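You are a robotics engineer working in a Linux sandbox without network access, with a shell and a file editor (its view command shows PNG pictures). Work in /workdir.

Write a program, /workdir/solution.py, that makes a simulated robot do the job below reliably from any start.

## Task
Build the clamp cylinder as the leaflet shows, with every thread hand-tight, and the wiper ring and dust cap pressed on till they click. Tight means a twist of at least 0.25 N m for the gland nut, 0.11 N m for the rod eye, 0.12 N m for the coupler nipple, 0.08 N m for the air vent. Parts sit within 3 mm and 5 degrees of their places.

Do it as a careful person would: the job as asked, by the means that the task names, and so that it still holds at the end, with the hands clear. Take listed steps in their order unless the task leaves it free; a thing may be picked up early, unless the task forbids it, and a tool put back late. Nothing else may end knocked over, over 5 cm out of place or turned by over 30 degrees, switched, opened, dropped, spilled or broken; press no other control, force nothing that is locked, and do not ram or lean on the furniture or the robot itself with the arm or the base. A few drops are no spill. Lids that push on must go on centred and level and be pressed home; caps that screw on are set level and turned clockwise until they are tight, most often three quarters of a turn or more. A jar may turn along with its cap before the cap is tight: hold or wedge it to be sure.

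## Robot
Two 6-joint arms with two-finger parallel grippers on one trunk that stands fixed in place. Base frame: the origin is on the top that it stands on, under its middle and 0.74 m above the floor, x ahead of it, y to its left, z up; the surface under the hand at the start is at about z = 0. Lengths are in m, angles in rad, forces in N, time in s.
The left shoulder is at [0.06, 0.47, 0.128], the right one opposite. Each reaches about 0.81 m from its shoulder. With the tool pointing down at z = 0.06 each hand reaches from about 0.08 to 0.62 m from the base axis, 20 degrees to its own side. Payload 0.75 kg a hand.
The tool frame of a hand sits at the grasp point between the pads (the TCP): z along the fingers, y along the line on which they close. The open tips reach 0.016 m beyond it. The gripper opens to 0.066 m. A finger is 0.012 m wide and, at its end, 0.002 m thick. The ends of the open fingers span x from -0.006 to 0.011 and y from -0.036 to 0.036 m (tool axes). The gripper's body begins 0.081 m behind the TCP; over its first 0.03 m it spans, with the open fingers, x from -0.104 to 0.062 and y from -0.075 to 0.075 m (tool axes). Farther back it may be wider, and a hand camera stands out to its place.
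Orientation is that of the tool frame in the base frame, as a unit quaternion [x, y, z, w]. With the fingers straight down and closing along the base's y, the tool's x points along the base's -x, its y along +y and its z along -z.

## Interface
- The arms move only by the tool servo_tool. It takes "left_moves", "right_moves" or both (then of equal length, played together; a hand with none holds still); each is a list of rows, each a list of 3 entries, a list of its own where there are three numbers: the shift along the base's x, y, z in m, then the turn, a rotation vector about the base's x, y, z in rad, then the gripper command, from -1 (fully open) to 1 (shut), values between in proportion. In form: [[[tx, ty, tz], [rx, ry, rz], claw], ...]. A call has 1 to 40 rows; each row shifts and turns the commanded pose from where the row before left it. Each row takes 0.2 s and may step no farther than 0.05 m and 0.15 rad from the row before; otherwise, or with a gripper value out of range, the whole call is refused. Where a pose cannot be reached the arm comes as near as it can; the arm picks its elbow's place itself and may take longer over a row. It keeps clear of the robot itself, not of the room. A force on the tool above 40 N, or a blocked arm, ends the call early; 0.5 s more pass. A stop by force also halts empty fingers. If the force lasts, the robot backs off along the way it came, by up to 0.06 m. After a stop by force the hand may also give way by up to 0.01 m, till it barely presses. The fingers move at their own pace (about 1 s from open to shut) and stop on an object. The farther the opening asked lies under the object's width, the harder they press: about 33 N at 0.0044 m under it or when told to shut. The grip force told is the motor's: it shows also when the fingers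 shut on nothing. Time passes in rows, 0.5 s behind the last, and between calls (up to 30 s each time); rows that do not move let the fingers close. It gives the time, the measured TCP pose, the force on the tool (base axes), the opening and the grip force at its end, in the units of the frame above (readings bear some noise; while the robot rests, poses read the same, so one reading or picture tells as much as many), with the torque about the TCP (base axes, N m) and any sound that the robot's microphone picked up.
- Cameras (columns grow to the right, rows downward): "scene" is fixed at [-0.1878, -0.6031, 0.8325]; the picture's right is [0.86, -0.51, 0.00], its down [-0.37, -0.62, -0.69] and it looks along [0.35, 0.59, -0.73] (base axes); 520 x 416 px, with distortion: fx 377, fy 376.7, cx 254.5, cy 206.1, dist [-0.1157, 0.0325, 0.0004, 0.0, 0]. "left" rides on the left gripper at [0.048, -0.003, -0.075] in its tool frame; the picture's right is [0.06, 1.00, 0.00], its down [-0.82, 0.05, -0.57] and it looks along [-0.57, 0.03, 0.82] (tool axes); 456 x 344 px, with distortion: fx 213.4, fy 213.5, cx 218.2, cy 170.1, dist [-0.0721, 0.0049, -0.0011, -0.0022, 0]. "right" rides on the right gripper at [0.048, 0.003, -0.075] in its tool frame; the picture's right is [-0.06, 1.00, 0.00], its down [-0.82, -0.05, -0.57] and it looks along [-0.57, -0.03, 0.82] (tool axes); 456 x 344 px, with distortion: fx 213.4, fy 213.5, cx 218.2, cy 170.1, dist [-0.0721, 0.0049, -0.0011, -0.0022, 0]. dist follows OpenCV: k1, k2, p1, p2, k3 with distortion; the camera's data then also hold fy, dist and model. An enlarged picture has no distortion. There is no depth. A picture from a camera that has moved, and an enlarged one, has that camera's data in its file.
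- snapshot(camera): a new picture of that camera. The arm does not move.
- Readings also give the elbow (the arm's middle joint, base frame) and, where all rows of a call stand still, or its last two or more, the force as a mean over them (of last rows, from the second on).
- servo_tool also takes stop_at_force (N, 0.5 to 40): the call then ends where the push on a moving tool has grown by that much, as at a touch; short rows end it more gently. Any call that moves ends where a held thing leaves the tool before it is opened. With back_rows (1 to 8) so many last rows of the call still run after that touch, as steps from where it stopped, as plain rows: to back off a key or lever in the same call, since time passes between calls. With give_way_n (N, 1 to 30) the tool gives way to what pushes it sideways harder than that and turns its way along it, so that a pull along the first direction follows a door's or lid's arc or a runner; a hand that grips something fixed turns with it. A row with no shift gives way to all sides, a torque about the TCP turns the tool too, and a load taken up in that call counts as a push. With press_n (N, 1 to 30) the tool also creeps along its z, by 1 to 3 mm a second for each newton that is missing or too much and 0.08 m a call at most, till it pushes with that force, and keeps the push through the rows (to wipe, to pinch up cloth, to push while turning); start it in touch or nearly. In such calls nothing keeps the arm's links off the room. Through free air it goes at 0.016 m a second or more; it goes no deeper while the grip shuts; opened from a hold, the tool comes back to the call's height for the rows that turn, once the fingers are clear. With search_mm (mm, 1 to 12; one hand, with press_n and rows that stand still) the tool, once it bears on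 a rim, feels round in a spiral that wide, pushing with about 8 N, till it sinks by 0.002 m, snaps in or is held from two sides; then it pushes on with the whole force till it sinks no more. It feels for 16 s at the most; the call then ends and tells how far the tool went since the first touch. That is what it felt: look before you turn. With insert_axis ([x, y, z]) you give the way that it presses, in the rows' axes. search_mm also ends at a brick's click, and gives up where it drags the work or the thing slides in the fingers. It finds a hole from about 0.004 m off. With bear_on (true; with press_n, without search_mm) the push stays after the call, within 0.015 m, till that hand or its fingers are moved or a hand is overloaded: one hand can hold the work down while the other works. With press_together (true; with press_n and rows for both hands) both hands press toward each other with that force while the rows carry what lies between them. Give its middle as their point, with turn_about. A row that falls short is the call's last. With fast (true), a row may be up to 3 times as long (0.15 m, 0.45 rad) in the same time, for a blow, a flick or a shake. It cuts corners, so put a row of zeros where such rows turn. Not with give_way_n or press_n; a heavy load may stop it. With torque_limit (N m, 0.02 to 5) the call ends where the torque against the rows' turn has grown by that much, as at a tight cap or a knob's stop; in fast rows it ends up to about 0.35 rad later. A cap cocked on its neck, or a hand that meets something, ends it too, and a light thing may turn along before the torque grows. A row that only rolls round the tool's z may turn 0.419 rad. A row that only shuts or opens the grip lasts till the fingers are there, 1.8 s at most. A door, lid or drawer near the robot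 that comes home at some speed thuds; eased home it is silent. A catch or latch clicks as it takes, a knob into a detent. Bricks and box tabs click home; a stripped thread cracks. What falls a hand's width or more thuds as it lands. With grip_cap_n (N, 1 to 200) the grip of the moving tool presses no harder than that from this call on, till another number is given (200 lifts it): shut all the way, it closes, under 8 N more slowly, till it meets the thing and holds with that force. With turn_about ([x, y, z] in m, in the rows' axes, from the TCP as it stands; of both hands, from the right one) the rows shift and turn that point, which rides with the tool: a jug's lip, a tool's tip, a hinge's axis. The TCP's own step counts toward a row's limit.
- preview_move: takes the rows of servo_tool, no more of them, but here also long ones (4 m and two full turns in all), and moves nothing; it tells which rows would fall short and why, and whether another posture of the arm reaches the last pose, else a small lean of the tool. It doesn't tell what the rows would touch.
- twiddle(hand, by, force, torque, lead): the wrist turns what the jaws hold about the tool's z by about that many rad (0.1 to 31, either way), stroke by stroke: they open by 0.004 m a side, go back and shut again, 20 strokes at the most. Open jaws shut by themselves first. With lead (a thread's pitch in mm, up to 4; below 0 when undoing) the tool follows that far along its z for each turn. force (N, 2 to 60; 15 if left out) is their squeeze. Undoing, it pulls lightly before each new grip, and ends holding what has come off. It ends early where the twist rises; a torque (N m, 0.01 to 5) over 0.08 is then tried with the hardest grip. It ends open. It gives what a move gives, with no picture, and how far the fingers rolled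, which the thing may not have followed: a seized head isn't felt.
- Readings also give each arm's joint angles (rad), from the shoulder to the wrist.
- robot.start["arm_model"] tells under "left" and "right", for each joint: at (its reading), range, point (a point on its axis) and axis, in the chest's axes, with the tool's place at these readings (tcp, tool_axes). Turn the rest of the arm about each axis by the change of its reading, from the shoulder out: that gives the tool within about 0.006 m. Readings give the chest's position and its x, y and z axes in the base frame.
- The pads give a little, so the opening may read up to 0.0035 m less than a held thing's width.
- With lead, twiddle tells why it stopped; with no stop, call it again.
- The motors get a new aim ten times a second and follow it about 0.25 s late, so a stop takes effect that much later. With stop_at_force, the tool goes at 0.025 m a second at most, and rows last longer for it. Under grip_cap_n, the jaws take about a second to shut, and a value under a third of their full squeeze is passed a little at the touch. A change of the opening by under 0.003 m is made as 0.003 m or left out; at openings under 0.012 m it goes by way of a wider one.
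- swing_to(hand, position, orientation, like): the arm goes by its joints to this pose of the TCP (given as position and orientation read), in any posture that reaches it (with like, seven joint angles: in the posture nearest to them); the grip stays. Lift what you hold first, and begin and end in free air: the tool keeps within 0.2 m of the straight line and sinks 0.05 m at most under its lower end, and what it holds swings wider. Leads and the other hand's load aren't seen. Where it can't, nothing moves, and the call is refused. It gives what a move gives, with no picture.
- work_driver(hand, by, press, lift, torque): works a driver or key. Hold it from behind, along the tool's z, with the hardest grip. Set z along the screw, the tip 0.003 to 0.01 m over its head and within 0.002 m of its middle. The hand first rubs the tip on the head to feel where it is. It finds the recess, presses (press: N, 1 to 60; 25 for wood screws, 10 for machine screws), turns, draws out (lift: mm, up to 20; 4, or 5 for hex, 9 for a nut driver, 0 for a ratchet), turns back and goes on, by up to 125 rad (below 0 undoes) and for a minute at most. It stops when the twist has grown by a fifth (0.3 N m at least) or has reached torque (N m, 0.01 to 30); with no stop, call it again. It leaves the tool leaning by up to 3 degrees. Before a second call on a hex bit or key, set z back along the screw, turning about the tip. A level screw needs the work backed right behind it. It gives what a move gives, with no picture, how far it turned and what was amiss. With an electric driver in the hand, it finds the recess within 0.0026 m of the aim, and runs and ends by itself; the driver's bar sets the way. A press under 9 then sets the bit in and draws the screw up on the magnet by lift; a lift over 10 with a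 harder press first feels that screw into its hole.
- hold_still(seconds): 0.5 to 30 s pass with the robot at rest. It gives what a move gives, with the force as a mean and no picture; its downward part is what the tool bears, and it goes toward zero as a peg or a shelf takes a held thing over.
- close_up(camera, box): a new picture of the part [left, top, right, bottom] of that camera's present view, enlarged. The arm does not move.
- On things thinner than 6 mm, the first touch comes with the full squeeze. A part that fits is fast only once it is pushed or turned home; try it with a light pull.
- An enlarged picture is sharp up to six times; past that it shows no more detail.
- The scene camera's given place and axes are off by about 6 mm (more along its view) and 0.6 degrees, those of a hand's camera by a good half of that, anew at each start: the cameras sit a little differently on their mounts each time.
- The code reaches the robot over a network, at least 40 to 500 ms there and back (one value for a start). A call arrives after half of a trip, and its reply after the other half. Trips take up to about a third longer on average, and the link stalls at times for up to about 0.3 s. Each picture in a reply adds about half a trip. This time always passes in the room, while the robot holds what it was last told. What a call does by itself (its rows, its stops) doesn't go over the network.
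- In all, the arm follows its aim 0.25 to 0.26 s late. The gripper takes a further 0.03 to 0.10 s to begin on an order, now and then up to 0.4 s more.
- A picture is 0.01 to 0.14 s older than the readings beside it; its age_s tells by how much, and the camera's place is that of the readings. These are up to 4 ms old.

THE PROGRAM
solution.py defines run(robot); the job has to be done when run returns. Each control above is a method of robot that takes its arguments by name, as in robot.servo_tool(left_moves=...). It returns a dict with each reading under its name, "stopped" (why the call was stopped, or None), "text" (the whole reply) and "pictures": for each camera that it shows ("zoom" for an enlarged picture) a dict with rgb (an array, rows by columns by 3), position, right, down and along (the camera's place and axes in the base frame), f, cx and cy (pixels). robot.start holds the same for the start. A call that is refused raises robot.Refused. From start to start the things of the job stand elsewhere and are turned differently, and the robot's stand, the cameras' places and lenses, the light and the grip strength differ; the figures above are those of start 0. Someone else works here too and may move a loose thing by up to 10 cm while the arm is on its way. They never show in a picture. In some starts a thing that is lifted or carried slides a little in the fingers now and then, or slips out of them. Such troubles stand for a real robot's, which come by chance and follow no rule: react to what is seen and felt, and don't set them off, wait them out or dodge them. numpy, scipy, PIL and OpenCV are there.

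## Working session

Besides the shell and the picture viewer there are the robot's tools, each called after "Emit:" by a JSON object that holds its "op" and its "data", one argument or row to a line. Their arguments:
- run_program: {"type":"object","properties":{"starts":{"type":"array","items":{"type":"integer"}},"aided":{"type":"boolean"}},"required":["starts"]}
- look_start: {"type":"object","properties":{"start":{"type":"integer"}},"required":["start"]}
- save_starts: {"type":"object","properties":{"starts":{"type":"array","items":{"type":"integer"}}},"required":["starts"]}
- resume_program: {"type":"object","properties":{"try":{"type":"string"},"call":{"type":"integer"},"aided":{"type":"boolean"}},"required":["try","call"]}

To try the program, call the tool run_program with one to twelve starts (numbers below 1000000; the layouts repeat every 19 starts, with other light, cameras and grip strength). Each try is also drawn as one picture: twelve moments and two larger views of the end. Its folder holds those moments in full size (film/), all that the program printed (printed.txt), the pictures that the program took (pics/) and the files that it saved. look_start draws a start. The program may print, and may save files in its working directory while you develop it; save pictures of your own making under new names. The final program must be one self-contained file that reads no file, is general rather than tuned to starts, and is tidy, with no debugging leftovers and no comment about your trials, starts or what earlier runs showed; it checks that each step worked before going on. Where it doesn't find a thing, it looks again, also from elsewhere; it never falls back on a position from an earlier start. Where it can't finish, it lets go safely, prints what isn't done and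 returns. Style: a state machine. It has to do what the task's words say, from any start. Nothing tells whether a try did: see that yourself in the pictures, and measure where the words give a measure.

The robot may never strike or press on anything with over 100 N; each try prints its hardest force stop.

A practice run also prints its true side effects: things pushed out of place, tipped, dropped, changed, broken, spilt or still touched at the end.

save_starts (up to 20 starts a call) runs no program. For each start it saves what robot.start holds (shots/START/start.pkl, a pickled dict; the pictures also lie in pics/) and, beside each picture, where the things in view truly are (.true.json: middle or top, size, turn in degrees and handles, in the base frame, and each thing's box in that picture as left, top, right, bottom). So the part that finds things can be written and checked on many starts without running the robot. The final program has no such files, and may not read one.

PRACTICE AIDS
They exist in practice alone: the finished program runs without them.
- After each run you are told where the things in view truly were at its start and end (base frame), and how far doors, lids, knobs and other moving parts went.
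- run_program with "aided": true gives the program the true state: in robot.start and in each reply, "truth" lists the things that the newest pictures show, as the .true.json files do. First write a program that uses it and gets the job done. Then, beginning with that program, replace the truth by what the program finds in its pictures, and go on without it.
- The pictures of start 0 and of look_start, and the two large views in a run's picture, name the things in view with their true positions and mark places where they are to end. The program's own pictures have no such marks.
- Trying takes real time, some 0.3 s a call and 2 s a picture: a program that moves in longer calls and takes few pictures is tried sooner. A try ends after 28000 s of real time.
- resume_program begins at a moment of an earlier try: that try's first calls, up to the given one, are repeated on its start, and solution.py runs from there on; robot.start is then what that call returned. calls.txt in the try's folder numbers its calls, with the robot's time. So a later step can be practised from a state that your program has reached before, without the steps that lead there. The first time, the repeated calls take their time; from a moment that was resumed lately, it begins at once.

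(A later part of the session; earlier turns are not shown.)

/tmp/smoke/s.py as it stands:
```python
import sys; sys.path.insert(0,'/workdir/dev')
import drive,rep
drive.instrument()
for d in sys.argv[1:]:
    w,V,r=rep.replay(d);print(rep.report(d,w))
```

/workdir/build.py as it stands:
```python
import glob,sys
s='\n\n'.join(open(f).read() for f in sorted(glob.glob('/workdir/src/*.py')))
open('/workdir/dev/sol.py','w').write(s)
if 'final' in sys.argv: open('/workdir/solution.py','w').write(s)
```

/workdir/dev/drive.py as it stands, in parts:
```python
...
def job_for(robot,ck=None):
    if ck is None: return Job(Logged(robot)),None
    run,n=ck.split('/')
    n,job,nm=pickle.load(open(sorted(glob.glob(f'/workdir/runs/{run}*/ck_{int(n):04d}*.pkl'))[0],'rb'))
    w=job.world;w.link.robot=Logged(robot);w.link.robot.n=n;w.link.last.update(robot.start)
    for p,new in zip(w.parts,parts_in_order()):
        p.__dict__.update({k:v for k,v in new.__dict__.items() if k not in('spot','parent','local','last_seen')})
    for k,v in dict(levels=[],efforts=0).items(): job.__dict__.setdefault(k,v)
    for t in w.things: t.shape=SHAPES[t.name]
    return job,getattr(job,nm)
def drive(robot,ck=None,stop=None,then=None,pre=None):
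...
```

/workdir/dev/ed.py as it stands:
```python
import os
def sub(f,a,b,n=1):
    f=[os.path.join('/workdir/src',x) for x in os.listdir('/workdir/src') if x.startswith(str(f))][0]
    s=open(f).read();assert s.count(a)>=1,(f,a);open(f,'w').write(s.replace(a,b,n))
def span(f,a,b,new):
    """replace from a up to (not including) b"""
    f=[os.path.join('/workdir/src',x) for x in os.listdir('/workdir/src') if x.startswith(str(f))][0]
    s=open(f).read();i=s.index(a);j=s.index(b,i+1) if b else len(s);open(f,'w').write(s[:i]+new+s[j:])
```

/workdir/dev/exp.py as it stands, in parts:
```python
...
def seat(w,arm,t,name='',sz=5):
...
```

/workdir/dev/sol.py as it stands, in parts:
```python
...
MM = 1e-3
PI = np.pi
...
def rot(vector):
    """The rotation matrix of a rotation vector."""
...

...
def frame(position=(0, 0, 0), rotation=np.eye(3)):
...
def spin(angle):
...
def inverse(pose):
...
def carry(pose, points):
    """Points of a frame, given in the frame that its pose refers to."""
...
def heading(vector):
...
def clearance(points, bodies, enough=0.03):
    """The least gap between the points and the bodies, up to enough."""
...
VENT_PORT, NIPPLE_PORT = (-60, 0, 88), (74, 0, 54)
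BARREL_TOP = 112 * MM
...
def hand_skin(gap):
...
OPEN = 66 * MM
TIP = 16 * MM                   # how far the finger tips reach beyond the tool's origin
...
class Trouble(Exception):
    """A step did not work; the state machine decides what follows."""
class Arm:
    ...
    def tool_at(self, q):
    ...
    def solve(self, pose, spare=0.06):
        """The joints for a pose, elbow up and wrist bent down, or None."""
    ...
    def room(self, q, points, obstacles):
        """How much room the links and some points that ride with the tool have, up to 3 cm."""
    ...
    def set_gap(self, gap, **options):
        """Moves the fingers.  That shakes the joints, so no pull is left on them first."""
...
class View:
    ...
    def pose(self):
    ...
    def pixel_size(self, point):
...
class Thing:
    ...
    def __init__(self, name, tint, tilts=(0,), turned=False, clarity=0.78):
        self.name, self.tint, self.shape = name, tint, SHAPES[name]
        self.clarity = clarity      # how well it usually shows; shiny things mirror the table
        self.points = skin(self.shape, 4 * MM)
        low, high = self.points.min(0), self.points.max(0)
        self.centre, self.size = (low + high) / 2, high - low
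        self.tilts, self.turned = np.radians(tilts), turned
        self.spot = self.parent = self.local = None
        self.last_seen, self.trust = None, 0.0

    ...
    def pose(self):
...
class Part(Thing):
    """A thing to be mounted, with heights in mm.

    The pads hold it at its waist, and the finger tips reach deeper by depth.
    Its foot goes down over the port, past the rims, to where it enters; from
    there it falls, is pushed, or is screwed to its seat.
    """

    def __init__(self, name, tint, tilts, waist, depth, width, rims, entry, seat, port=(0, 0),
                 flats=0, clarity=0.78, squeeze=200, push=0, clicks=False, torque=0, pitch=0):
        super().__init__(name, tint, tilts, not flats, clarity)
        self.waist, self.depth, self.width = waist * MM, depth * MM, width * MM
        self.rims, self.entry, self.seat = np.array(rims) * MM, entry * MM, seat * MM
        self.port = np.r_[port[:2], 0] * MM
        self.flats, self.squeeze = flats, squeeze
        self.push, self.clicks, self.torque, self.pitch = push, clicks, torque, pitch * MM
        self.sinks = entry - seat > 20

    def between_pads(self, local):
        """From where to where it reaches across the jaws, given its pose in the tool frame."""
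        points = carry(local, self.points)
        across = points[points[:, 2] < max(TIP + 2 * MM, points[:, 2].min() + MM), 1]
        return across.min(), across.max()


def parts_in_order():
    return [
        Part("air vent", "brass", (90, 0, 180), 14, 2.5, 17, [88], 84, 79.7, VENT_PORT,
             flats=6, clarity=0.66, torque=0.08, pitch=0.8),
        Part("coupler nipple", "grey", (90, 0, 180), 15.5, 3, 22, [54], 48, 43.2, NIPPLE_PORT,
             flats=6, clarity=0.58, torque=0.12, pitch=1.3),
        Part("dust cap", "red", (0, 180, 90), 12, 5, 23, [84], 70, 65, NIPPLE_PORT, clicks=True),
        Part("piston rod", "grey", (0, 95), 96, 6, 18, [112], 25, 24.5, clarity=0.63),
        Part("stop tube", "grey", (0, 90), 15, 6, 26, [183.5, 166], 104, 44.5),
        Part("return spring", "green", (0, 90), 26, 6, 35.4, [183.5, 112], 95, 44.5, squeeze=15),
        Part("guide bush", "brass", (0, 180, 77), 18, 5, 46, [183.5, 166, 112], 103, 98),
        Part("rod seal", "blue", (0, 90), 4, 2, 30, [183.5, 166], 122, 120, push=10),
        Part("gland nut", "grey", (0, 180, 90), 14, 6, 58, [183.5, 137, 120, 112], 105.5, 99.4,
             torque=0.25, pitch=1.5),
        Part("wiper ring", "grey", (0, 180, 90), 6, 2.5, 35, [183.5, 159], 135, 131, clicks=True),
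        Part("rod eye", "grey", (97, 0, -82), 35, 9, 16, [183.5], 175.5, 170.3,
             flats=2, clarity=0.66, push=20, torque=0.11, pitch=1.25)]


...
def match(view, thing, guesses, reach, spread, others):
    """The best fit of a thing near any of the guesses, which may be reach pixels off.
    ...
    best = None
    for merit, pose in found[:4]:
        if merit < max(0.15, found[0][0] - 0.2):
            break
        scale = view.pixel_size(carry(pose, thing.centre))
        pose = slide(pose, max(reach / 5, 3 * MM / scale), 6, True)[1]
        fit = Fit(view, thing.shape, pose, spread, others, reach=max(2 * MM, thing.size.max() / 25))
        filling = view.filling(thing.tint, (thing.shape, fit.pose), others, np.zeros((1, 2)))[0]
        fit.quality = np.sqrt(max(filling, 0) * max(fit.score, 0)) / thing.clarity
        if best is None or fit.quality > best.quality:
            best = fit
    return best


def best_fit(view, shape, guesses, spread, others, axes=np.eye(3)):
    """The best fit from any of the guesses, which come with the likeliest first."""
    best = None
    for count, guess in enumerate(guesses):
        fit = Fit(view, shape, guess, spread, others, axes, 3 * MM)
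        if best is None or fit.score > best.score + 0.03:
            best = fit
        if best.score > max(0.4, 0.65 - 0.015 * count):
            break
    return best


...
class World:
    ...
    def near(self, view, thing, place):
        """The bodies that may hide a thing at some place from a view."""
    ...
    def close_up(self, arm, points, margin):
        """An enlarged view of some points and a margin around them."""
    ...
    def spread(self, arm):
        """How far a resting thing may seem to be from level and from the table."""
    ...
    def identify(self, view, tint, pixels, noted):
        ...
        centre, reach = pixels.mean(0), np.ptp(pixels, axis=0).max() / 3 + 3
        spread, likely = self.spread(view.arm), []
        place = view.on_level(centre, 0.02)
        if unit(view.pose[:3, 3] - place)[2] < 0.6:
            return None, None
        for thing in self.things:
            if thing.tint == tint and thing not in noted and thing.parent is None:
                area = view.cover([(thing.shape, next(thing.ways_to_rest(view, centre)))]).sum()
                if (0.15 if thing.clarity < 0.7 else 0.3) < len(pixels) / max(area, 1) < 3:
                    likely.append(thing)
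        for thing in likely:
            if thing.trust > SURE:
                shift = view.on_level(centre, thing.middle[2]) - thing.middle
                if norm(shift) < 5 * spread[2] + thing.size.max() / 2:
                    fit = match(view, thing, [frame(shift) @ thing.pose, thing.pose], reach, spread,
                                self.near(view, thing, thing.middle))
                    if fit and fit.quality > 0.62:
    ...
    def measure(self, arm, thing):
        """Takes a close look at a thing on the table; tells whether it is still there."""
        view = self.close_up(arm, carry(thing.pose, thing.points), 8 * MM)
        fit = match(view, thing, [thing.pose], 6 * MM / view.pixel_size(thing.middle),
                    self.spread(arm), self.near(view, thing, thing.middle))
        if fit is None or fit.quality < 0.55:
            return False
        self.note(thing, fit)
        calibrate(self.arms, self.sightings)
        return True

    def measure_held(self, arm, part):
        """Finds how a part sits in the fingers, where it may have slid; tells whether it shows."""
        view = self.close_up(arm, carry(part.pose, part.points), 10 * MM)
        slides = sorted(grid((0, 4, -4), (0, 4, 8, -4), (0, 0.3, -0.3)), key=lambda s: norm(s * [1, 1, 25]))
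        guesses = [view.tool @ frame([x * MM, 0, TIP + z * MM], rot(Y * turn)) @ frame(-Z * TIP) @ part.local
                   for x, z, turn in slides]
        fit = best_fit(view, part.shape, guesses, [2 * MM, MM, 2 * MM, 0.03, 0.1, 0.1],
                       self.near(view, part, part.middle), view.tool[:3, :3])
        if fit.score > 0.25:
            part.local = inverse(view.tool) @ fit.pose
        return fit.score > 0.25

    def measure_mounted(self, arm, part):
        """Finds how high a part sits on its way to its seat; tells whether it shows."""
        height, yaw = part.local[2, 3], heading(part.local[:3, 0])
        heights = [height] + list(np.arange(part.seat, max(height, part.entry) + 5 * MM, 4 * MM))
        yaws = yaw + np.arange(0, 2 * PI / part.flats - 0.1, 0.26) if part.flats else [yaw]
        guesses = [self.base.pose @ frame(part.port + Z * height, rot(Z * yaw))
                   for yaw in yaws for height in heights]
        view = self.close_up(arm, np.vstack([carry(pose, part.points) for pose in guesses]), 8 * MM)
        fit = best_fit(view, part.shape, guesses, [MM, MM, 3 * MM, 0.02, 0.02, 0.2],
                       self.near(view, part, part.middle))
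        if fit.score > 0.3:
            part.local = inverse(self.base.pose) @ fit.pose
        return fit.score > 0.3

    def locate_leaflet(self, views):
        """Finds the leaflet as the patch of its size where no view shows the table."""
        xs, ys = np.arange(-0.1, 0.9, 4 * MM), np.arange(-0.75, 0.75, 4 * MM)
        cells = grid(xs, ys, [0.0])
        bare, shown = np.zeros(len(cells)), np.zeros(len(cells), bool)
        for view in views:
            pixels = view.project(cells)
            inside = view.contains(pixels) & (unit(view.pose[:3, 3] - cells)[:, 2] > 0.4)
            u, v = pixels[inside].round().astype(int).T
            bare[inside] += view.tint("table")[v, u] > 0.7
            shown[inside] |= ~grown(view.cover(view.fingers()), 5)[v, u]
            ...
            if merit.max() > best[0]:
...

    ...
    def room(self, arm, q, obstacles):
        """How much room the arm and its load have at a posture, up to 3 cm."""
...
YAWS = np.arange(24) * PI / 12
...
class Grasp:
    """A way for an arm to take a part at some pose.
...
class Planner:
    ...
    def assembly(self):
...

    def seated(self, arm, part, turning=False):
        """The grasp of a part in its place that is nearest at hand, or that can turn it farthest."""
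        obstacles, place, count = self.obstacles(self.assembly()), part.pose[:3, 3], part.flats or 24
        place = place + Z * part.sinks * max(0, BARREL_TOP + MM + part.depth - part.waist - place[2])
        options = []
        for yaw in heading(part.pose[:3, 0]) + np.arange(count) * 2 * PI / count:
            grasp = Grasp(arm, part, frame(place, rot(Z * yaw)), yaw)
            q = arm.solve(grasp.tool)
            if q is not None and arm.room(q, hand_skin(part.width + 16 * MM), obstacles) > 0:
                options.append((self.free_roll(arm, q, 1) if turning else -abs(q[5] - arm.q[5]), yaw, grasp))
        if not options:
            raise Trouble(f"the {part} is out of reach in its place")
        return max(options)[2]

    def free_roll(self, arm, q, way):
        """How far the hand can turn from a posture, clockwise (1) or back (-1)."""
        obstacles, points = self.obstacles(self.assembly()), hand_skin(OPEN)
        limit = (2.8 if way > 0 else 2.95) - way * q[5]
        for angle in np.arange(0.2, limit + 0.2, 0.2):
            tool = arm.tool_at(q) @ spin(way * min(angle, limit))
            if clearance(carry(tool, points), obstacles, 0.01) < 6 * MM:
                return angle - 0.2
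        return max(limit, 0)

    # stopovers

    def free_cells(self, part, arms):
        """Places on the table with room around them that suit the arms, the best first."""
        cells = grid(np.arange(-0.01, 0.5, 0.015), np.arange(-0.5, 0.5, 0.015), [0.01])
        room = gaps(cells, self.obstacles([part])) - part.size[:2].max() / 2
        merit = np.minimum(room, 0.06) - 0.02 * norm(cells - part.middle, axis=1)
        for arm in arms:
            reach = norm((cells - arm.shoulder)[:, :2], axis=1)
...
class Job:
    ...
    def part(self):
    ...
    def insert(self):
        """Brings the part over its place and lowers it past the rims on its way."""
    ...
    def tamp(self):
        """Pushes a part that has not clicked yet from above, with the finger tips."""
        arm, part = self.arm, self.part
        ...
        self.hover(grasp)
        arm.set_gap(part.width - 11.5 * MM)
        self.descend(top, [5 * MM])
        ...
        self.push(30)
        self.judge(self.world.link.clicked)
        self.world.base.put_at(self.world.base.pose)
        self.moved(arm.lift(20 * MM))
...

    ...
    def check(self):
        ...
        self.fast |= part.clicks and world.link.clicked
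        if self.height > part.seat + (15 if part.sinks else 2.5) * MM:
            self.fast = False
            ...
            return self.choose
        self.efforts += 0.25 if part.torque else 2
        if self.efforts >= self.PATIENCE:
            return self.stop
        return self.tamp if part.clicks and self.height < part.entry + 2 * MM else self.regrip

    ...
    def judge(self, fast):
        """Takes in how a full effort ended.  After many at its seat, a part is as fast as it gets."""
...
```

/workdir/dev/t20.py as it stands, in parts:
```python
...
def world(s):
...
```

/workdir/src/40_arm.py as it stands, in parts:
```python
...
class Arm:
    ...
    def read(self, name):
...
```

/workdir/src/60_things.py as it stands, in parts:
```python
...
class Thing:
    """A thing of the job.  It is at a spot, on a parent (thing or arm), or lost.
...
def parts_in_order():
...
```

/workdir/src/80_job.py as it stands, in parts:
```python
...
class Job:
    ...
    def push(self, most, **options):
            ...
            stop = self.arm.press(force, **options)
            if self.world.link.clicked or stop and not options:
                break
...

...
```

View /tmp/a.png

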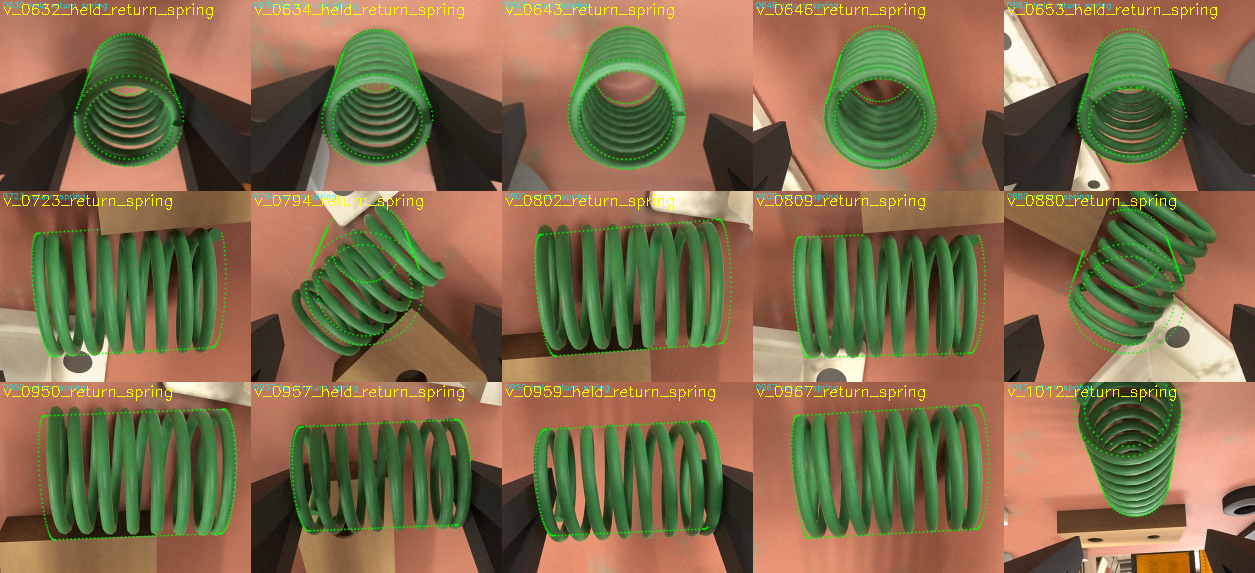

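```bash
cd /workdir/dev; cat > /tmp/e1.py <<'E'
import sys;sys.path.insert(0,'/workdir/dev')
from ed import *
# things
sub(60,'''        self.clarity = clarity      # how well it usually shows; shiny things mirror the table
''','''        self.clarity = np.resize(clarity, 2)    # how well it usually shows, standing and lying
        self.twists = [np.eye(4)]               # turns about its axis that are easily mistaken
''')
sub(60,'''flats=0, clarity=0.78, squeeze=200, push=0, clicks=False, torque=0, pitch=0):''','''flats=0, clarity=0.78, squeeze=200, push=0, clicks=False, torque=0, pitch=0, tips=0):''')
sub(60,'''    there it falls, is pushed, or is screwed to its seat.
''','''    there it falls, is pushed, or is screwed to its seat.  Where a pinch is too
    weak for the push, the finger tips press on it from above, tips apart.
''')
sub(60,'''        self.sinks = entry - seat > 20
''','''        self.tips, self.sinks = tips * MM, entry - seat > 20
        self.play = (15 if self.sinks else 4 if push and not torque else 2.5) * MM
        self.twists += [spin(PI / 6)] * (flats == 6)
''')
sub(60,'70, 65, NIPPLE_PORT, clicks=True),','70, 65, NIPPLE_PORT,\n             clicks=True, tips=11.5),')
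sub(60,'95, 44.5, squeeze=15),','95, 44.5,\n             clarity=(0.78, 0.55), squeeze=15),')
sub(60,'122, 120, push=10),','122, 120, push=10, tips=22),')
sub(60,'135, 131, clicks=True),','135, 131,\n             clicks=True, tips=23.5),')
sub(60,'/ thing.clarity\n','/ thing.clarity[int(abs(pose[2, 2]) < 0.9)]\n')
sub(60,'fit.score > best.score + 0.03','fit.score > best.score + 0.06')
sub(65,'0.15 if thing.clarity < 0.7','0.15 if thing.clarity[0] < 0.7')
sub(65,'''        fit = match(view, thing, [thing.pose], 6 * MM / view.pixel_size(thing.middle),
                    self.spread(arm), self.near(view, thing, thing.middle))''','''        guesses, reach = [thing.pose @ twist for twist in thing.twists], 6 * MM / view.pixel_size(thing.middle)
        fit = match(view, thing, guesses, reach, self.spread(arm), self.near(view, thing, thing.middle))''')
sub(65,'''        guesses = [view.tool @ frame([x * MM, 0, TIP + z * MM], rot(Y * turn)) @ frame(-Z * TIP) @ part.local
                   for x, z, turn in slides]''','''        guesses = [view.tool @ frame([x * MM, 0, TIP + z * MM], rot(Y * turn)) @ frame(-Z * TIP)
                   @ part.local @ twist for x, z, turn in slides for twist in part.twists]''')
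span(65,'    def measure_mounted(','    def locate_leaflet','''    def measure_mounted(self, arm, part):
        """Finds how high a part sits, near its seat or else anywhere on its way; tells whether it shows."""
        height, yaw = part.local[2, 3], heading(part.local[:3, 0])
        yaws = yaw + np.arange(0, 2 * PI / part.flats - 0.1, 0.26) if part.flats else [yaw]
        middle = max(height, part.entry) + 5 * MM
        for heights, least in ((np.r_[height, np.arange(part.seat, middle, 4 * MM)], 0.3),
                               (np.arange(middle, part.rims[0], 4 * MM), 0.45)):
            guesses = [self.base.pose @ frame(part.port + Z * height, rot(Z * yaw))
                       for yaw in yaws for height in heights]
            if not guesses:
                break
            view = self.close_up(arm, np.vstack([carry(pose, part.points) for pose in guesses]), 8 * MM)
            fit = best_fit(view, part.shape, guesses, [MM, MM, 3 * MM, 0.02, 0.02, 0.2],
                           self.near(view, part, part.middle))
            if fit.score > least:
                part.local = inverse(self.base.pose) @ fit.pose
                return True
        return False

''')
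span(70,'    def seated(','    # stopovers','''    def seated(self, arm, part, turning=False):
        """The grasp of a part in its place that is nearest at hand, or that can turn it farthest.

        A hexagon is taken off its flats only where there is little room to turn.
        """
        obstacles, place, options = self.obstacles(self.assembly()), part.pose[:3, 3], []
        place = place + Z * part.sinks * max(0, BARREL_TOP + MM + part.depth - part.waist - place[2])
        for step in range(0, 24, 12 if part.flats == 2 else 1):
            yaw = heading(part.pose[:3, 0]) + YAWS[step]
            grasp = Grasp(arm, part, frame(place, rot(Z * yaw)), yaw)
            q = arm.solve(grasp.tool)
            if q is not None and arm.room(q, hand_skin(part.width + 16 * MM), obstacles) > 0:
                merit = 0 if turning else -1.2 * abs(q[5] - arm.q[5])
                if turning or part.flats == 6:
                    merit += self.free_roll(arm, q, 1) * (0.6 if step * part.flats % 24 else 1)
                options.append((merit, yaw, grasp))
        if not options:
            raise Trouble(f"the {part} is out of reach in its place")
        return max(options)[2]

    def free_roll(self, arm, q, way):
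        """How far the hand can turn from a posture, clockwise (1) or back (-1)."""
        obstacles, points, tool = self.obstacles(self.assembly()), hand_skin(OPEN), arm.tool_at(q)
        limit, angle = (2.8 if way > 0 else 2.95) - way * q[5], 0.1
        while angle < limit + 0.05:
            spare = clearance(carry(tool @ spin(way * angle), points), obstacles, 0.06) - 5 * MM
            if spare < 0:
                break
            angle += max(0.05, spare / 0.125)
        return max(0, min(angle - 0.05, limit))

''')
sub(80,'arm.set_gap(part.width - 11.5 * MM)','arm.set_gap(part.tips)')
sub(80,'"""Pushes a part that has not clicked yet from above, with the finger tips."""','"""Pushes a part that is not home yet from above, with the finger tips."""')
sub(80,'''        self.judge(self.world.link.clicked)
''','''        if part.clicks:
            self.judge(self.world.link.clicked)
''')
sub(80,'if self.height > part.seat + (15 if part.sinks else 2.5) * MM:','if self.height > part.seat + part.play:')
sub(80,'self.efforts += 0.25 if part.torque else 2','self.efforts += 0.2 if part.torque else 2')
sub(80,'return self.tamp if part.clicks and self.height < part.entry + 2 * MM else self.regrip','engaged = part.push or self.height < part.entry + 2 * MM\n        return self.tamp if part.tips and engaged else self.regrip')
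E
python3 /tmp/e1.py; cd ..; python3 build.py; cd dev; python3 t20.py 5 8 11 4; grep -n "clarity" *.py | grep -v "^sol.py" | cut -c1-150;  cd /tmp/smoke && python3 s.py /workdir/runs/044_start33 2>&1 | tail -3
```

```text
5 22s vent:R1.0(-0.1)Lt0.5(0.6)L1.0>0.2 nipple:Rt0.7(1.3)L0.9>0.9 cap:L0.3>1.0 rod:Ll0.9(1.5)L1.0>1.0 tube:L1.0>1.0 spring:L0.9>1.0 bush:L1.0>1.0 seal:L1.0>1.0 nut:R1.0(1.3)L1.0>0.9 ring:R0.9(1.4)L1.0>1.0 eye:Rt0.7(1.2)L1.0>0.9
8 15s vent:Rt0.6(1.3)L1.0>0.9 nipple:Rt0.6(1.3)L1.0>0.9 cap:L1.0>1.0 rod:L1.0>1.0 tube:L0.9>1.0 spring:L1.0>1.0 bush:L1.0>1.0 seal:L1.0>1.0 nut:L1.0>0.9 ring:R1.0(1.5)L1.0>1.0 eye:R0.8(0.1)Lt0.7(1.3)L1.0>0.9
11 36s vent:Rl-1.0(0.2)Rt0.7(1.0)R1.0>0.6 nipple:R0.9(0.1)Rt0.7(1.3)R1.0>0.9 cap:Rl0.8(1.5)R1.0>1.0 rod:L1.0(1.1)R0.7>1.0 tube:L1.0(1.5)R1.0>1.0 spring:L1.0(1.1)R0.6>1.0 bush:L1.0(1.5)R1.0>1.0 seal:L1.0(1.2)R0.7>1.0 nut:R1.0>0.9 ring:R0.9>1.0 eye:R0.9(0.1)Rt0.7(1.3)R1.0>0.9
4 21s vent:Lt0.3(1.3)L0.9>0.9 nipple:Rl0.3(-0.1)Lt0.6(0.9)L1.0>0.5 cap:R1.0(1.2)L0.8>1.0 rod:L1.0>1.0 tube:L1.0>1.0 spring:L1.0>1.0 bush:L1.0>1.0 seal:L1.0>1.0 nut:L1.0>0.9 ring:R1.0(1.5)L1.0>1.0 eye:Rl0.3(0.0)Lt0.7(1.3)L1.0>0.9
body:6/1.12 hold:9/1.16 vent:8/1.07 nipp:11/0.88 cap:8/1.11 rod:7/1.27 tube:5/1.15 spri:5/1.15 bush:6/1.13 seal:4/1.13 nut:9/1.15 ring:7/1.02 eye:11/1.03
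```

```bash
cd /workdir/dev; python3 - <<'E'
from ed import *
sub(80,'if self.world.link.clicked or stop and not options:','if self.part.clicks and self.world.link.clicked or stop and not options:')
s=open('drive.py').read()
s=s.replace("for p,new in zip(w.parts,parts_in_order()):","for p,new in zip(w.things,[Thing('cylinder body','grey'),Thing('fitting holder','wood')]+parts_in_order()):").replace("'local','last_seen')","'local','last_seen','trust')")
open('drive.py','w').write(s)
E
cd ..; python3 build.py; cat > solution.py <<'E'
import sys; sys.path.insert(0,'/workdir/dev')
from drive import *
def run(robot): drive(robot,'049_start50/462',stop=lambda j,n:n=='choose')
E
```

```text
(no output)
```

Emit:
{"op": "resume_program", "data": {
  "try": "049_start50",
  "call": 462
}}

```text
start 50: the program ran to its end; ended at 917 s after 23 calls; force stops 0; side effects: none; picture: runs/050_start50/film.png
truly, at the start (base frame, m): cylinder body middle [0.128, -0.014, 0.056], turned -97.0 degrees; piston rod middle [0.282, -0.133, 0.08], turned 56.0 degrees; stop tube middle [0.318, 0.03, 0.015], turned -104.0 degrees; return spring middle [0.145, 0.223, 0.027], turned -163.0 degrees; guide bush middle [0.056, 0.257, 0.011], turned 128.0 degrees; rod seal middle [0.247, 0.088, 0.004], turned -54.0 degrees; coupler nipple middle [0.038, -0.087, 0.011], turned 79.0 degrees; air vent middle [0.143, -0.192, 0.009], turned 30.0 degrees; dust cap middle [-0.046, -0.316, 0.011], turned -22.0 degrees; gland nut middle [0.232, 0.011, 0.02], turned -53.0 degrees; wiper ring middle [0.282, -0.233, 0.006], turned -9.0 degrees; rod eye middle [-0.045, -0.238, 0.011], turned 103.0 degrees; leaflet middle [0.461, 0.135, 0.133], turned -90.0 degrees; fitting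 holder middle [0.05, -0.275, 0.01], turned -90.0 degrees
truly, at the end (base frame, m): cylinder body middle [0.129, -0.019, 0.056], turned -98.0 degrees; piston rod middle [0.131, -0.009, 0.104], turned 69.0 degrees; stop tube middle [0.131, -0.008, 0.059], turned -132.0 degrees; guide bush middle [0.13, -0.008, 0.109], turned 150.0 degrees; rod seal middle [0.131, -0.009, 0.125], turned -165.0 degrees; coupler nipple middle [0.12, -0.081, 0.063], turned 0.0 degrees; air vent middle [0.139, 0.051, 0.095], turned -2.0 degrees; dust cap middle [0.12, -0.081, 0.076], turned -62.0 degrees; gland nut middle [0.257, -0.05, 0.02], turned -52.0 degrees; wiper ring middle [0.282, -0.233, 0.006], turned -9.0 degrees; rod eye middle [-0.045, -0.238, 0.011], turned 103.0 degrees; fitting holder middle [0.05, -0.275, 0.01], turned -90.0 degrees; leaflet middle [0.461, 0.135, 0.133], turned -90.0 degrees
```

```bash
cd /workdir; cut -c1-150 runs/050_start50/dbg.txt | tail -32; cp dev/wrapper.py solution.py; python3 build.py; cat solution.py
```

```text
== fasten rod seal call 462 t882 [135.7  -6.  118.7] tilt 0.5
== press rod seal call 462 t882 [135.7  -6.  118.7] tilt 0.5
   463 t884 servo l 6 {'press_n': 10} [129.8  -7.6 135.1] F 0 -6 12 Tz 0.01 roll -1.676 gap 17.6 31   
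   464 t886 servo l 8 {'stop_at_force': 1} [129.7  -7.6 135.1] F -1 3 -0 Tz -0.01 roll -1.676 gap 17.6 31 stopped in row 5 (left hand): the force on t
== let_go rod seal call 464 t886 [135.6  -6.  118.7] tilt 0.5
   465 t887 servo l 2  [129.7  -7.3 135.1] F -0 4 -1 Tz 0.0 roll -1.676 gap 37.6 0   
   466 t889 servo l 7  [129.6  -8.  165.2] F -0 -0 -2 Tz 0.08 roll -1.676 gap 37.6 0   
== check rod seal call 466 t889 [134.   -6.  118.7] tilt 0.5
   zoom 467 cylinder body q1.06 e0.76 n437 [132.1 -17.6  56.4] [-0.  -0.1 -0.1  2.2 -5.2  0.6]
   469 MOUNTED rod seal True e [0.2, 0.2, -0.01, 0.02, 0.05, 0.11, 0.1, 0.08, 0.1, 0.39, 0.62] n [100, 101] [  0.4  -0.2 157.3] axis [  8.    9.4 999.
== tamp rod seal call 469 t889 [133.7  -6.4 157.3] tilt 0.7
   470 t894 servo l 7  [125.9  -7.9 210.9] F 1 -11 3 Tz -0.03 roll -1.576 gap 37.6 0   
   471 t895 servo l 2  [125.9  -7.7 210.6] F -1 2 -2 Tz 0.0 roll -1.574 gap 21.6 0   
   472 t897 servo l 4  [127.1 -10.4 186.1] F -0 -4 3 Tz 0.04 roll -1.573 gap 21.6 0   
   473 t898 servo l 1  [127.7  -9.9 182.9] F -0 -8 5 Tz -0.04 roll -1.573 gap 21.6 0   
   474 t899 servo l 1  [127.5  -9.5 182.8] F 2 -9 6 Tz -0.04 roll -1.569 gap 21.4 0   
     settled True [ 0.1 -1.4  3.9 -4.4  0.8 -1.2] -> [ 0.5 -0.5  0.6 -8.  -0.1  3.7] in 2
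   475 t901 servo l 6 {'press_n': 10} [127.3  -9.1 180.3] F 1 -7 10 Tz 0.01 roll -1.569 gap 21.4 0   
   476 t903 servo l 6 {'press_n': 15} [127.1  -9.1 179.6] F 0 -4 16 Tz 0.04 roll -1.567 gap 21.4 0   
   477 t905 servo l 6 {'press_n': 20} [127.2  -9.6 175.2] F -0 0 18 Tz 0.04 roll -1.567 gap 21.4 0   
   478 t907 servo l 6 {'press_n': 25} [127.2  -9.9 160.2] F -0 2 18 Tz -0.02 roll -1.567 gap 21.4 0   
   479 t909 servo l 6 {'press_n': 30} [127.4 -10.2 142.4] F -0 4 31 Tz -0.01 roll -1.567 gap 22.9 4   
   480 t910 servo l 8 {'stop_at_force': 1} [127.1  -9.7 142.4] F -1 3 -1 Tz 0.0 roll -1.567 gap 21.6 0 stopped in row 3 (left hand): the force on the 
   481 t912 servo l 5  [127.2 -10.2 160.1] F -0 2 -3 Tz 0.01 roll -1.567 gap 21.6 0   
   482 t913 servo l 2  [127.3 -10.7 160.2] F 1 -8 1 Tz 0.01 roll -1.567 gap 37.6 0   
== check rod seal call 482 t913 [133.7  -6.4 157.3] tilt 0.7
   483 t915 servo l 6  [128.1  -8.8 212.5] F 2 -4 2 Tz -0.07 roll -1.574 gap 37.6 0   
   zoom 484 cylinder body q1.08 e0.77 n481 [132.1 -17.6  56.1] [-0.   0.  -0.4  3.8 -5.2 -0.7]
   485 MOUNTED rod seal True e [0.1, 0.86] n [158, 131] [  1.5  -0.  120. ] axis [-15.2  13.  999.8] change [  1.2   0.2 -37.3  -3.7 -23.2   1.6]
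== choose gland nut call 485 t915 [235.3  13.4   0. ] tilt 0.0
import sys; sys.path.insert(0,'/workdir/dev')
from drive import *
def run(robot): drive(robot)
```

Emit:
{"op": "run_program", "data": {
  "starts": [62,65,61,68,70,71,72,73]
}}

```text
start 62: the program ran to its end; ended at 1910 s after 1091 calls; force stops 0; side effects: none; picture: runs/051_start62/film.png
truly, at the start (base frame, m): cylinder body middle [0.011, 0.162, 0.056], turned 91.0 degrees; piston rod middle [0.141, -0.067, 0.08], turned 33.0 degrees; stop tube middle [0.246, 0.298, 0.015], turned 112.0 degrees; return spring middle [0.114, 0.132, 0.027], turned -107.0 degrees; guide bush middle [0.259, 0.187, 0.011], turned 72.0 degrees; rod seal middle [0.191, 0.067, 0.004], turned 56.0 degrees; coupler nipple middle [0.267, -0.365, 0.011], turned 153.0 degrees; air vent middle [0.207, -0.365, 0.009], turned -77.0 degrees; dust cap middle [0.206, -0.08, 0.011], turned -141.0 degrees; gland nut middle [0.304, -0.148, 0.02], turned 95.0 degrees; rod eye middle [0.22, -0.225, 0.011], turned 90.0 degrees; leaflet middle [0.479, 0.089, 0.133], turned -97.0 degrees; fitting holder middle [0.1, -0.225, 0.01], turned -90.0 degrees
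truly, at the end (base frame, m): cylinder body middle [0.013, 0.168, 0.056], turned 88.0 degrees; piston rod middle [0.013, 0.156, 0.104], turned -106.0 degrees; stop tube middle [0.013, 0.156, 0.059], turned -59.0 degrees; return spring middle [0.013, 0.156, 0.071], turned 87.0 degrees; guide bush middle [0.013, 0.156, 0.109], turned 60.0 degrees; rod seal middle [0.014, 0.156, 0.124], turned -93.0 degrees; coupler nipple middle [0.016, 0.23, 0.063], turned -3.0 degrees; air vent middle [0.011, 0.096, 0.095], turned -33.0 degrees; dust cap middle [0.016, 0.23, 0.076], turned 158.0 degrees; gland nut middle [0.013, 0.156, 0.119], turned -143.0 degrees; wiper ring middle [0.013, 0.156, 0.139], turned 103.0 degrees; rod eye middle [0.013, 0.156, 0.195], turned -91.0 degrees; fitting holder middle [0.1, -0.225, 0.01], turned -90.0 degrees
The cylinder is built.

start 65: the program ran to its end; ended at 1465 s after 765 calls; force stops 0; side effects: none; picture: runs/051_start65/film.png
truly, at the start (base frame, m): cylinder body middle [0.072, 0.209, 0.056], turned -118.0 degrees; piston rod middle [0.185, 0.173, 0.08], turned 6.0 degrees; stop tube middle [0.363, 0.08, 0.015], turned 110.0 degrees; return spring middle [0.289, 0.327, 0.027], turned 108.0 degrees; guide bush middle [0.201, 0.289, 0.011], turned -7.0 degrees; rod seal middle [0.252, 0.126, 0.004], turned 21.0 degrees; coupler nipple middle [0.292, -0.177, 0.011], turned 103.0 degrees; air vent middle [0.239, -0.22, 0.009], turned -103.0 degrees; dust cap middle [0.159, 0.05, 0.011], turned -138.0 degrees; gland nut middle [0.165, -0.05, 0.02], turned -95.0 degrees; wiper ring middle [0.362, -0.179, 0.006], turned -91.0 degrees; rod eye middle [0.035, -0.144, 0.011], turned 164.0 degrees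; leaflet middle [0.463, 0.33, 0.133], turned -91.0 degrees
truly, at the end (base frame, m): cylinder body middle [0.073, 0.224, 0.056], turned -119.0 degrees; piston rod middle [0.079, 0.234, 0.104], turned -38.0 degrees; air vent middle [0.108, 0.287, 0.095], turned 7.0 degrees; dust cap middle [0.042, 0.17, 0.076], turned -161.0 degrees; gland nut middle [0.078, 0.234, 0.119], turned 45.0 degrees; wiper ring middle [0.078, 0.234, 0.139], turned -76.0 degrees; rod eye middle [0.079, 0.234, 0.195], turned 61.0 degrees; leaflet middle [0.463, 0.33, 0.133], turned -91.0 degrees
The cylinder is built.

start 61: the program ran to its end; ended at 1890 s after 960 calls; force stops 0; side effects: none; picture: runs/051_start61/film.png
truly, at the start (base frame, m): cylinder body middle [0.048, 0.177, 0.056], turned -81.0 degrees; piston rod middle [0.307, 0.1, 0.08], turned -133.0 degrees; stop tube middle [0.226, 0.18, 0.015], turned -12.0 degrees; return spring middle [0.244, 0.312, 0.027], turned 4.0 degrees; guide bush middle [0.148, 0.28, 0.011], turned 10.0 degrees; rod seal middle [0.185, -0.028, 0.004], turned 64.0 degrees; coupler nipple middle [0.194, -0.444, 0.011], turned -144.0 degrees; air vent middle [0.233, -0.074, 0.009], turned -91.0 degrees; dust cap middle [0.324, -0.259, 0.011], turned -84.0 degrees; gland nut middle [0.273, -0.002, 0.02], turned -167.0 degrees; wiper ring middle [0.389, -0.315, 0.006], turned -151.0 degrees; rod eye middle [0.13, -0.345, 0.011], turned -103.0 degrees; leaflet middle [0.484, 0.212, 0.133], turned -86.0 degrees; fitting holder middle [0.1, -0.225, 0.01], turned -90.0 degrees
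truly, at the end (base frame, m): cylinder body middle [0.05, 0.179, 0.056], turned -82.0 degrees; piston rod middle [0.049, 0.19, 0.104], turned 38.0 degrees; return spring middle [0.048, 0.192, 0.071], turned 84.0 degrees; guide bush middle [0.049, 0.19, 0.109], turned -16.0 degrees; rod seal middle [0.049, 0.19, 0.124], turned -65.0 degrees; air vent middle [0.04, 0.25, 0.095], turned -60.0 degrees; dust cap middle [0.059, 0.117, 0.076], turned -56.0 degrees; gland nut middle [0.048, 0.19, 0.119], turned -41.0 degrees; wiper ring middle [0.048, 0.19, 0.139], turned -125.0 degrees; rod eye middle [0.049, 0.19, 0.195], turned -81.0 degrees; leaflet middle [0.484, 0.212, 0.133], turned -86.0 degrees; fitting holder middle [0.1, -0.225, 0.01], turned -90.0 degrees
insert: stopped in row 7 (left hand): the held thing left the tool; the commanded pose is now the measured one
insert: the return spring is not in the fingers
pick: stopped in row 6 (left hand): the held thing left the tool; the commanded pose is now the measured one
pick: the rod seal is not where it was
The cylinder is built.

start 68: the program ran to its end; ended at 1742 s after 973 calls; force stops 0; side effects: none; picture: runs/051_start68/film.png
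truly, at the start (base frame, m): cylinder body middle [0.085, -0.115, 0.056], turned 11.0 degrees; piston rod middle [0.201, 0.15, 0.08], turned 157.0 degrees; stop tube middle [-0.034, 0.263, 0.015], turned -55.0 degrees; return spring middle [0.28, 0.207, 0.027], turned -59.0 degrees; guide bush middle [-0.007, 0.153, 0.011], turned 108.0 degrees; rod seal middle [0.113, 0.236, 0.004], turned 63.0 degrees; coupler nipple middle [0.251, -0.124, 0.011], turned -59.0 degrees; air vent middle [0.014, -0.344, 0.009], turned 100.0 degrees; dust cap middle [0.083, -0.346, 0.011], turned 6.0 degrees; gland nut middle [0.142, -0.218, 0.02], turned 11.0 degrees; wiper ring middle [0.101, 0.06, 0.006], turned -119.0 degrees; rod eye middle [0.322, -0.173, 0.011], turned 91.0 degrees; leaflet middle [0.449, 0.12, 0.133], turned -86.0 degrees; fitting holder middle [-0.005, -0.279, 0.01], turned -108.0 degrees
truly, at the end (base frame, m): cylinder body middle [0.085, -0.115, 0.056], turned 9.0 degrees; piston rod middle [0.074, -0.116, 0.104], turned 109.0 degrees; return spring middle [0.075, -0.117, 0.071], turned -120.0 degrees; rod seal middle [0.074, -0.117, 0.124], turned 20.0 degrees; coupler nipple middle [0.147, -0.105, 0.063], turned 178.0 degrees; air vent middle [0.014, -0.126, 0.095], turned -58.0 degrees; dust cap middle [0.147, -0.105, 0.076], turned 22.0 degrees; gland nut middle [0.073, -0.117, 0.119], turned -178.0 degrees; wiper ring middle [0.073, -0.117, 0.139], turned -89.0 degrees; rod eye middle [0.074, -0.116, 0.195], turned -169.0 degrees; leaflet middle [0.449, 0.12, 0.133], turned -86.0 degrees
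pick: something is in the hand's way
pick: something is in the hand's way
The cylinder is built.

start 70: the program ran to its end; ended at 1419 s after 815 calls; force stops 0; side effects: none; picture: runs/051_start70/film.png
truly, at the start (base frame, m): cylinder body middle [0.213, -0.006, 0.056], turned 180.0 degrees; piston rod middle [0.277, 0.096, 0.08], turned 48.0 degrees; stop tube middle [0.199, 0.459, 0.015], turned 110.0 degrees; return spring middle [0.072, 0.093, 0.027], turned -47.0 degrees; guide bush middle [0.001, 0.095, 0.011], turned -156.0 degrees; rod seal middle [0.199, 0.193, 0.004], turned -24.0 degrees; coupler nipple middle [0.077, 0.158, 0.011], turned 133.0 degrees; air vent middle [0.254, -0.271, 0.009], turned -154.0 degrees; dust cap middle [0.302, -0.263, 0.011], turned -76.0 degrees; gland nut middle [0.162, -0.136, 0.02], turned 151.0 degrees; wiper ring middle [0.19, -0.23, 0.006], turned 4.0 degrees; rod eye middle [0.128, -0.233, 0.011], turned 98.0 degrees; leaflet middle [0.438, 0.256, 0.133], turned -96.0 degrees; fitting holder middle [0.05, -0.175, 0.01], turned -90.0 degrees
truly, at the end (base frame, m): cylinder body middle [0.214, -0.014, 0.056], turned 174.0 degrees; piston rod middle [0.226, -0.015, 0.104], turned -154.0 degrees; return spring middle [0.226, -0.015, 0.071], turned -128.0 degrees; guide bush middle [0.226, -0.015, 0.109], turned -116.0 degrees; coupler nipple middle [0.152, -0.007, 0.063], turned 28.0 degrees; air vent middle [0.285, -0.021, 0.095], turned 99.0 degrees; dust cap middle [0.152, -0.007, 0.076], turned -55.0 degrees; gland nut middle [0.225, -0.015, 0.119], turned -30.0 degrees; wiper ring middle [0.225, -0.015, 0.139], turned 61.0 degrees; rod eye middle [0.226, -0.015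, 0.195], turned -6.0 degrees; leaflet middle [0.438, 0.256, 0.133], turned -96.0 degrees
pick: the rod eye is not where it was
pick: the rod eye is not where it was
The cylinder is built.

start 71: the program ran to its end; ended at 1413 s after 847 calls; force stops 0; side effects: none; picture: runs/051_start71/film.png
truly, at the start (base frame, m): cylinder body middle [0.272, 0.081, 0.056], turned 158.0 degrees; piston rod middle [0.297, -0.066, 0.08], turned 75.0 degrees; stop tube middle [0.178, 0.282, 0.015], turned 148.0 degrees; return spring middle [0.316, 0.212, 0.027], turned 153.0 degrees; guide bush middle [0.119, 0.187, 0.011], turned -7.0 degrees; rod seal middle [0.164, 0.354, 0.004], turned 88.0 degrees; coupler nipple middle [0.008, -0.275, 0.011], turned -107.0 degrees; air vent middle [0.088, -0.08, 0.009], turned 7.0 degrees; dust cap middle [0.133, -0.067, 0.011], turned 21.0 degrees; gland nut middle [0.246, -0.206, 0.02], turned 146.0 degrees; wiper ring middle [0.14, 0.001, 0.006], turned -73.0 degrees; rod eye middle [0.219, -0.311, 0.011], turned -75.0 degrees; leaflet middle [0.51, 0.231, 0.133], turned -94.0 degrees; fitting holder middle [0.1, -0.225, 0.01], turned -90.0 degrees
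truly, at the end (base frame, m): cylinder body middle [0.273, 0.082, 0.056], turned 157.0 degrees; piston rod middle [0.283, 0.078, 0.104], turned 144.0 degrees; stop tube middle [0.283, 0.077, 0.059], turned 22.0 degrees; return spring middle [0.282, 0.077, 0.071], turned 15.0 degrees; guide bush middle [0.283, 0.078, 0.109], turned 5.0 degrees; rod seal middle [0.283, 0.077, 0.124], turned -61.0 degrees; coupler nipple middle [0.215, 0.106, 0.063], turned -75.0 degrees; air vent middle [0.338, 0.054, 0.095], turned -52.0 degrees; dust cap middle [0.215, 0.106, 0.076], turned 37.0 degrees; gland nut middle [0.283, 0.078, 0.119], turned 14.0 degrees; wiper ring middle [0.283, 0.078, 0.139], turned -45.0 degrees; rod eye middle [0.283, 0.077, 0.195], turned -21.0 degrees; leaflet middle [0.51, 0.231, 0.133], turned -94.0 degrees; fitting holder middle [0.1, -0.225, 0.01], turned -90.0 degrees
The cylinder is built.

start 72: the program ran to its end; ended at 1667 s after 990 calls; force stops 0; side effects: none; picture: runs/051_start72/film.png
truly, at the start (base frame, m): cylinder body middle [0.255, -0.035, 0.056], turned -158.0 degrees; piston rod middle [0.115, 0.022, 0.08], turned 133.0 degrees; stop tube middle [0.142, 0.358, 0.015], turned 16.0 degrees; return spring middle [0.091, 0.275, 0.027], turned 54.0 degrees; guide bush middle [0.25, 0.284, 0.011], turned 13.0 degrees; rod seal middle [0.007, 0.193, 0.004], turned -66.0 degrees; coupler nipple middle [0.284, -0.276, 0.011], turned -150.0 degrees; air vent middle [0.113, -0.05, 0.009], turned 156.0 degrees; dust cap middle [0.017, -0.259, 0.011], turned -166.0 degrees; gland nut middle [0.352, -0.265, 0.02], turned -15.0 degrees; wiper ring middle [0.17, -0.289, 0.006], turned -153.0 degrees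; rod eye middle [0.354, -0.414, 0.011], turned 63.0 degrees; leaflet middle [0.494, 0.232, 0.133], turned -89.0 degrees; fitting holder middle [0.1, -0.225, 0.01], turned -90.0 degrees
truly, at the end (base frame, m): cylinder body middle [0.258, -0.034, 0.056], turned -159.0 degrees; piston rod middle [0.269, -0.031, 0.104], turned 102.0 degrees; rod seal middle [0.269, -0.031, 0.124], turned -43.0 degrees; coupler nipple middle [0.2, -0.057, 0.063], turned -15.0 degrees; air vent middle [0.325, -0.008, 0.095], turned 75.0 degrees; dust cap middle [0.2, -0.057, 0.076], turned 149.0 degrees; gland nut middle [0.269, -0.03, 0.119], turned 172.0 degrees; wiper ring middle [0.269, -0.03, 0.139], turned -94.0 degrees; rod eye middle [0.269, -0.031, 0.195], turned 24.0 degrees; leaflet middle [0.494, 0.232, 0.133], turned -89.0 degrees; fitting holder middle [0.1, -0.225, 0.01], turned -90.0 degrees
pick: the hand cannot get at the stop tube
pick: the rod eye is not where it was
pick: the rod eye is not where it was
The cylinder is built.

start 73: the program ran to its end; ended at 1447 s after 825 calls; force stops 0; side effects: none; picture: runs/051_start73/film.png
truly, at the start (base frame, m): cylinder body middle [0.204, 0.225, 0.056], turned 91.0 degrees; piston rod middle [0.068, 0.28, 0.08], turned -121.0 degrees; return spring middle [0.263, 0.403, 0.027], turned 37.0 degrees; guide bush middle [0.339, 0.229, 0.011], turned -172.0 degrees; coupler nipple middle [0.166, -0.37, 0.011], turned -94.0 degrees; air vent middle [0.277, -0.068, 0.009], turned -30.0 degrees; dust cap middle [0.382, -0.137, 0.011], turned -15.0 degrees; gland nut middle [0.174, 0.065, 0.02], turned 116.0 degrees; wiper ring middle [0.004, -0.19, 0.006], turned -59.0 degrees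; rod eye middle [0.34, 0.038, 0.011], turned -67.0 degrees; leaflet middle [0.501, 0.219, 0.133], turned -94.0 degrees
truly, at the end (base frame, m): cylinder body middle [0.203, 0.23, 0.056], turned 91.0 degrees; piston rod middle [0.203, 0.219, 0.104], turned 57.0 degrees; return spring middle [0.203, 0.218, 0.071], turned 144.0 degrees; guide bush middle [0.204, 0.219, 0.109], turned 171.0 degrees; coupler nipple middle [0.202, 0.293, 0.063], turned -29.0 degrees; air vent middle [0.205, 0.159, 0.095], turned -14.0 degrees; dust cap middle [0.202, 0.293, 0.076], turned 30.0 degrees; gland nut middle [0.203, 0.219, 0.119], turned -64.0 degrees; wiper ring middle [0.203, 0.219, 0.139], turned -77.0 degrees; rod eye middle [0.204, 0.219, 0.195], turned -88.0 degrees; leaflet middle [0.501, 0.219, 0.133], turned -94.0 degrees
pick: the return spring is not where it was
The cylinder is built.
```

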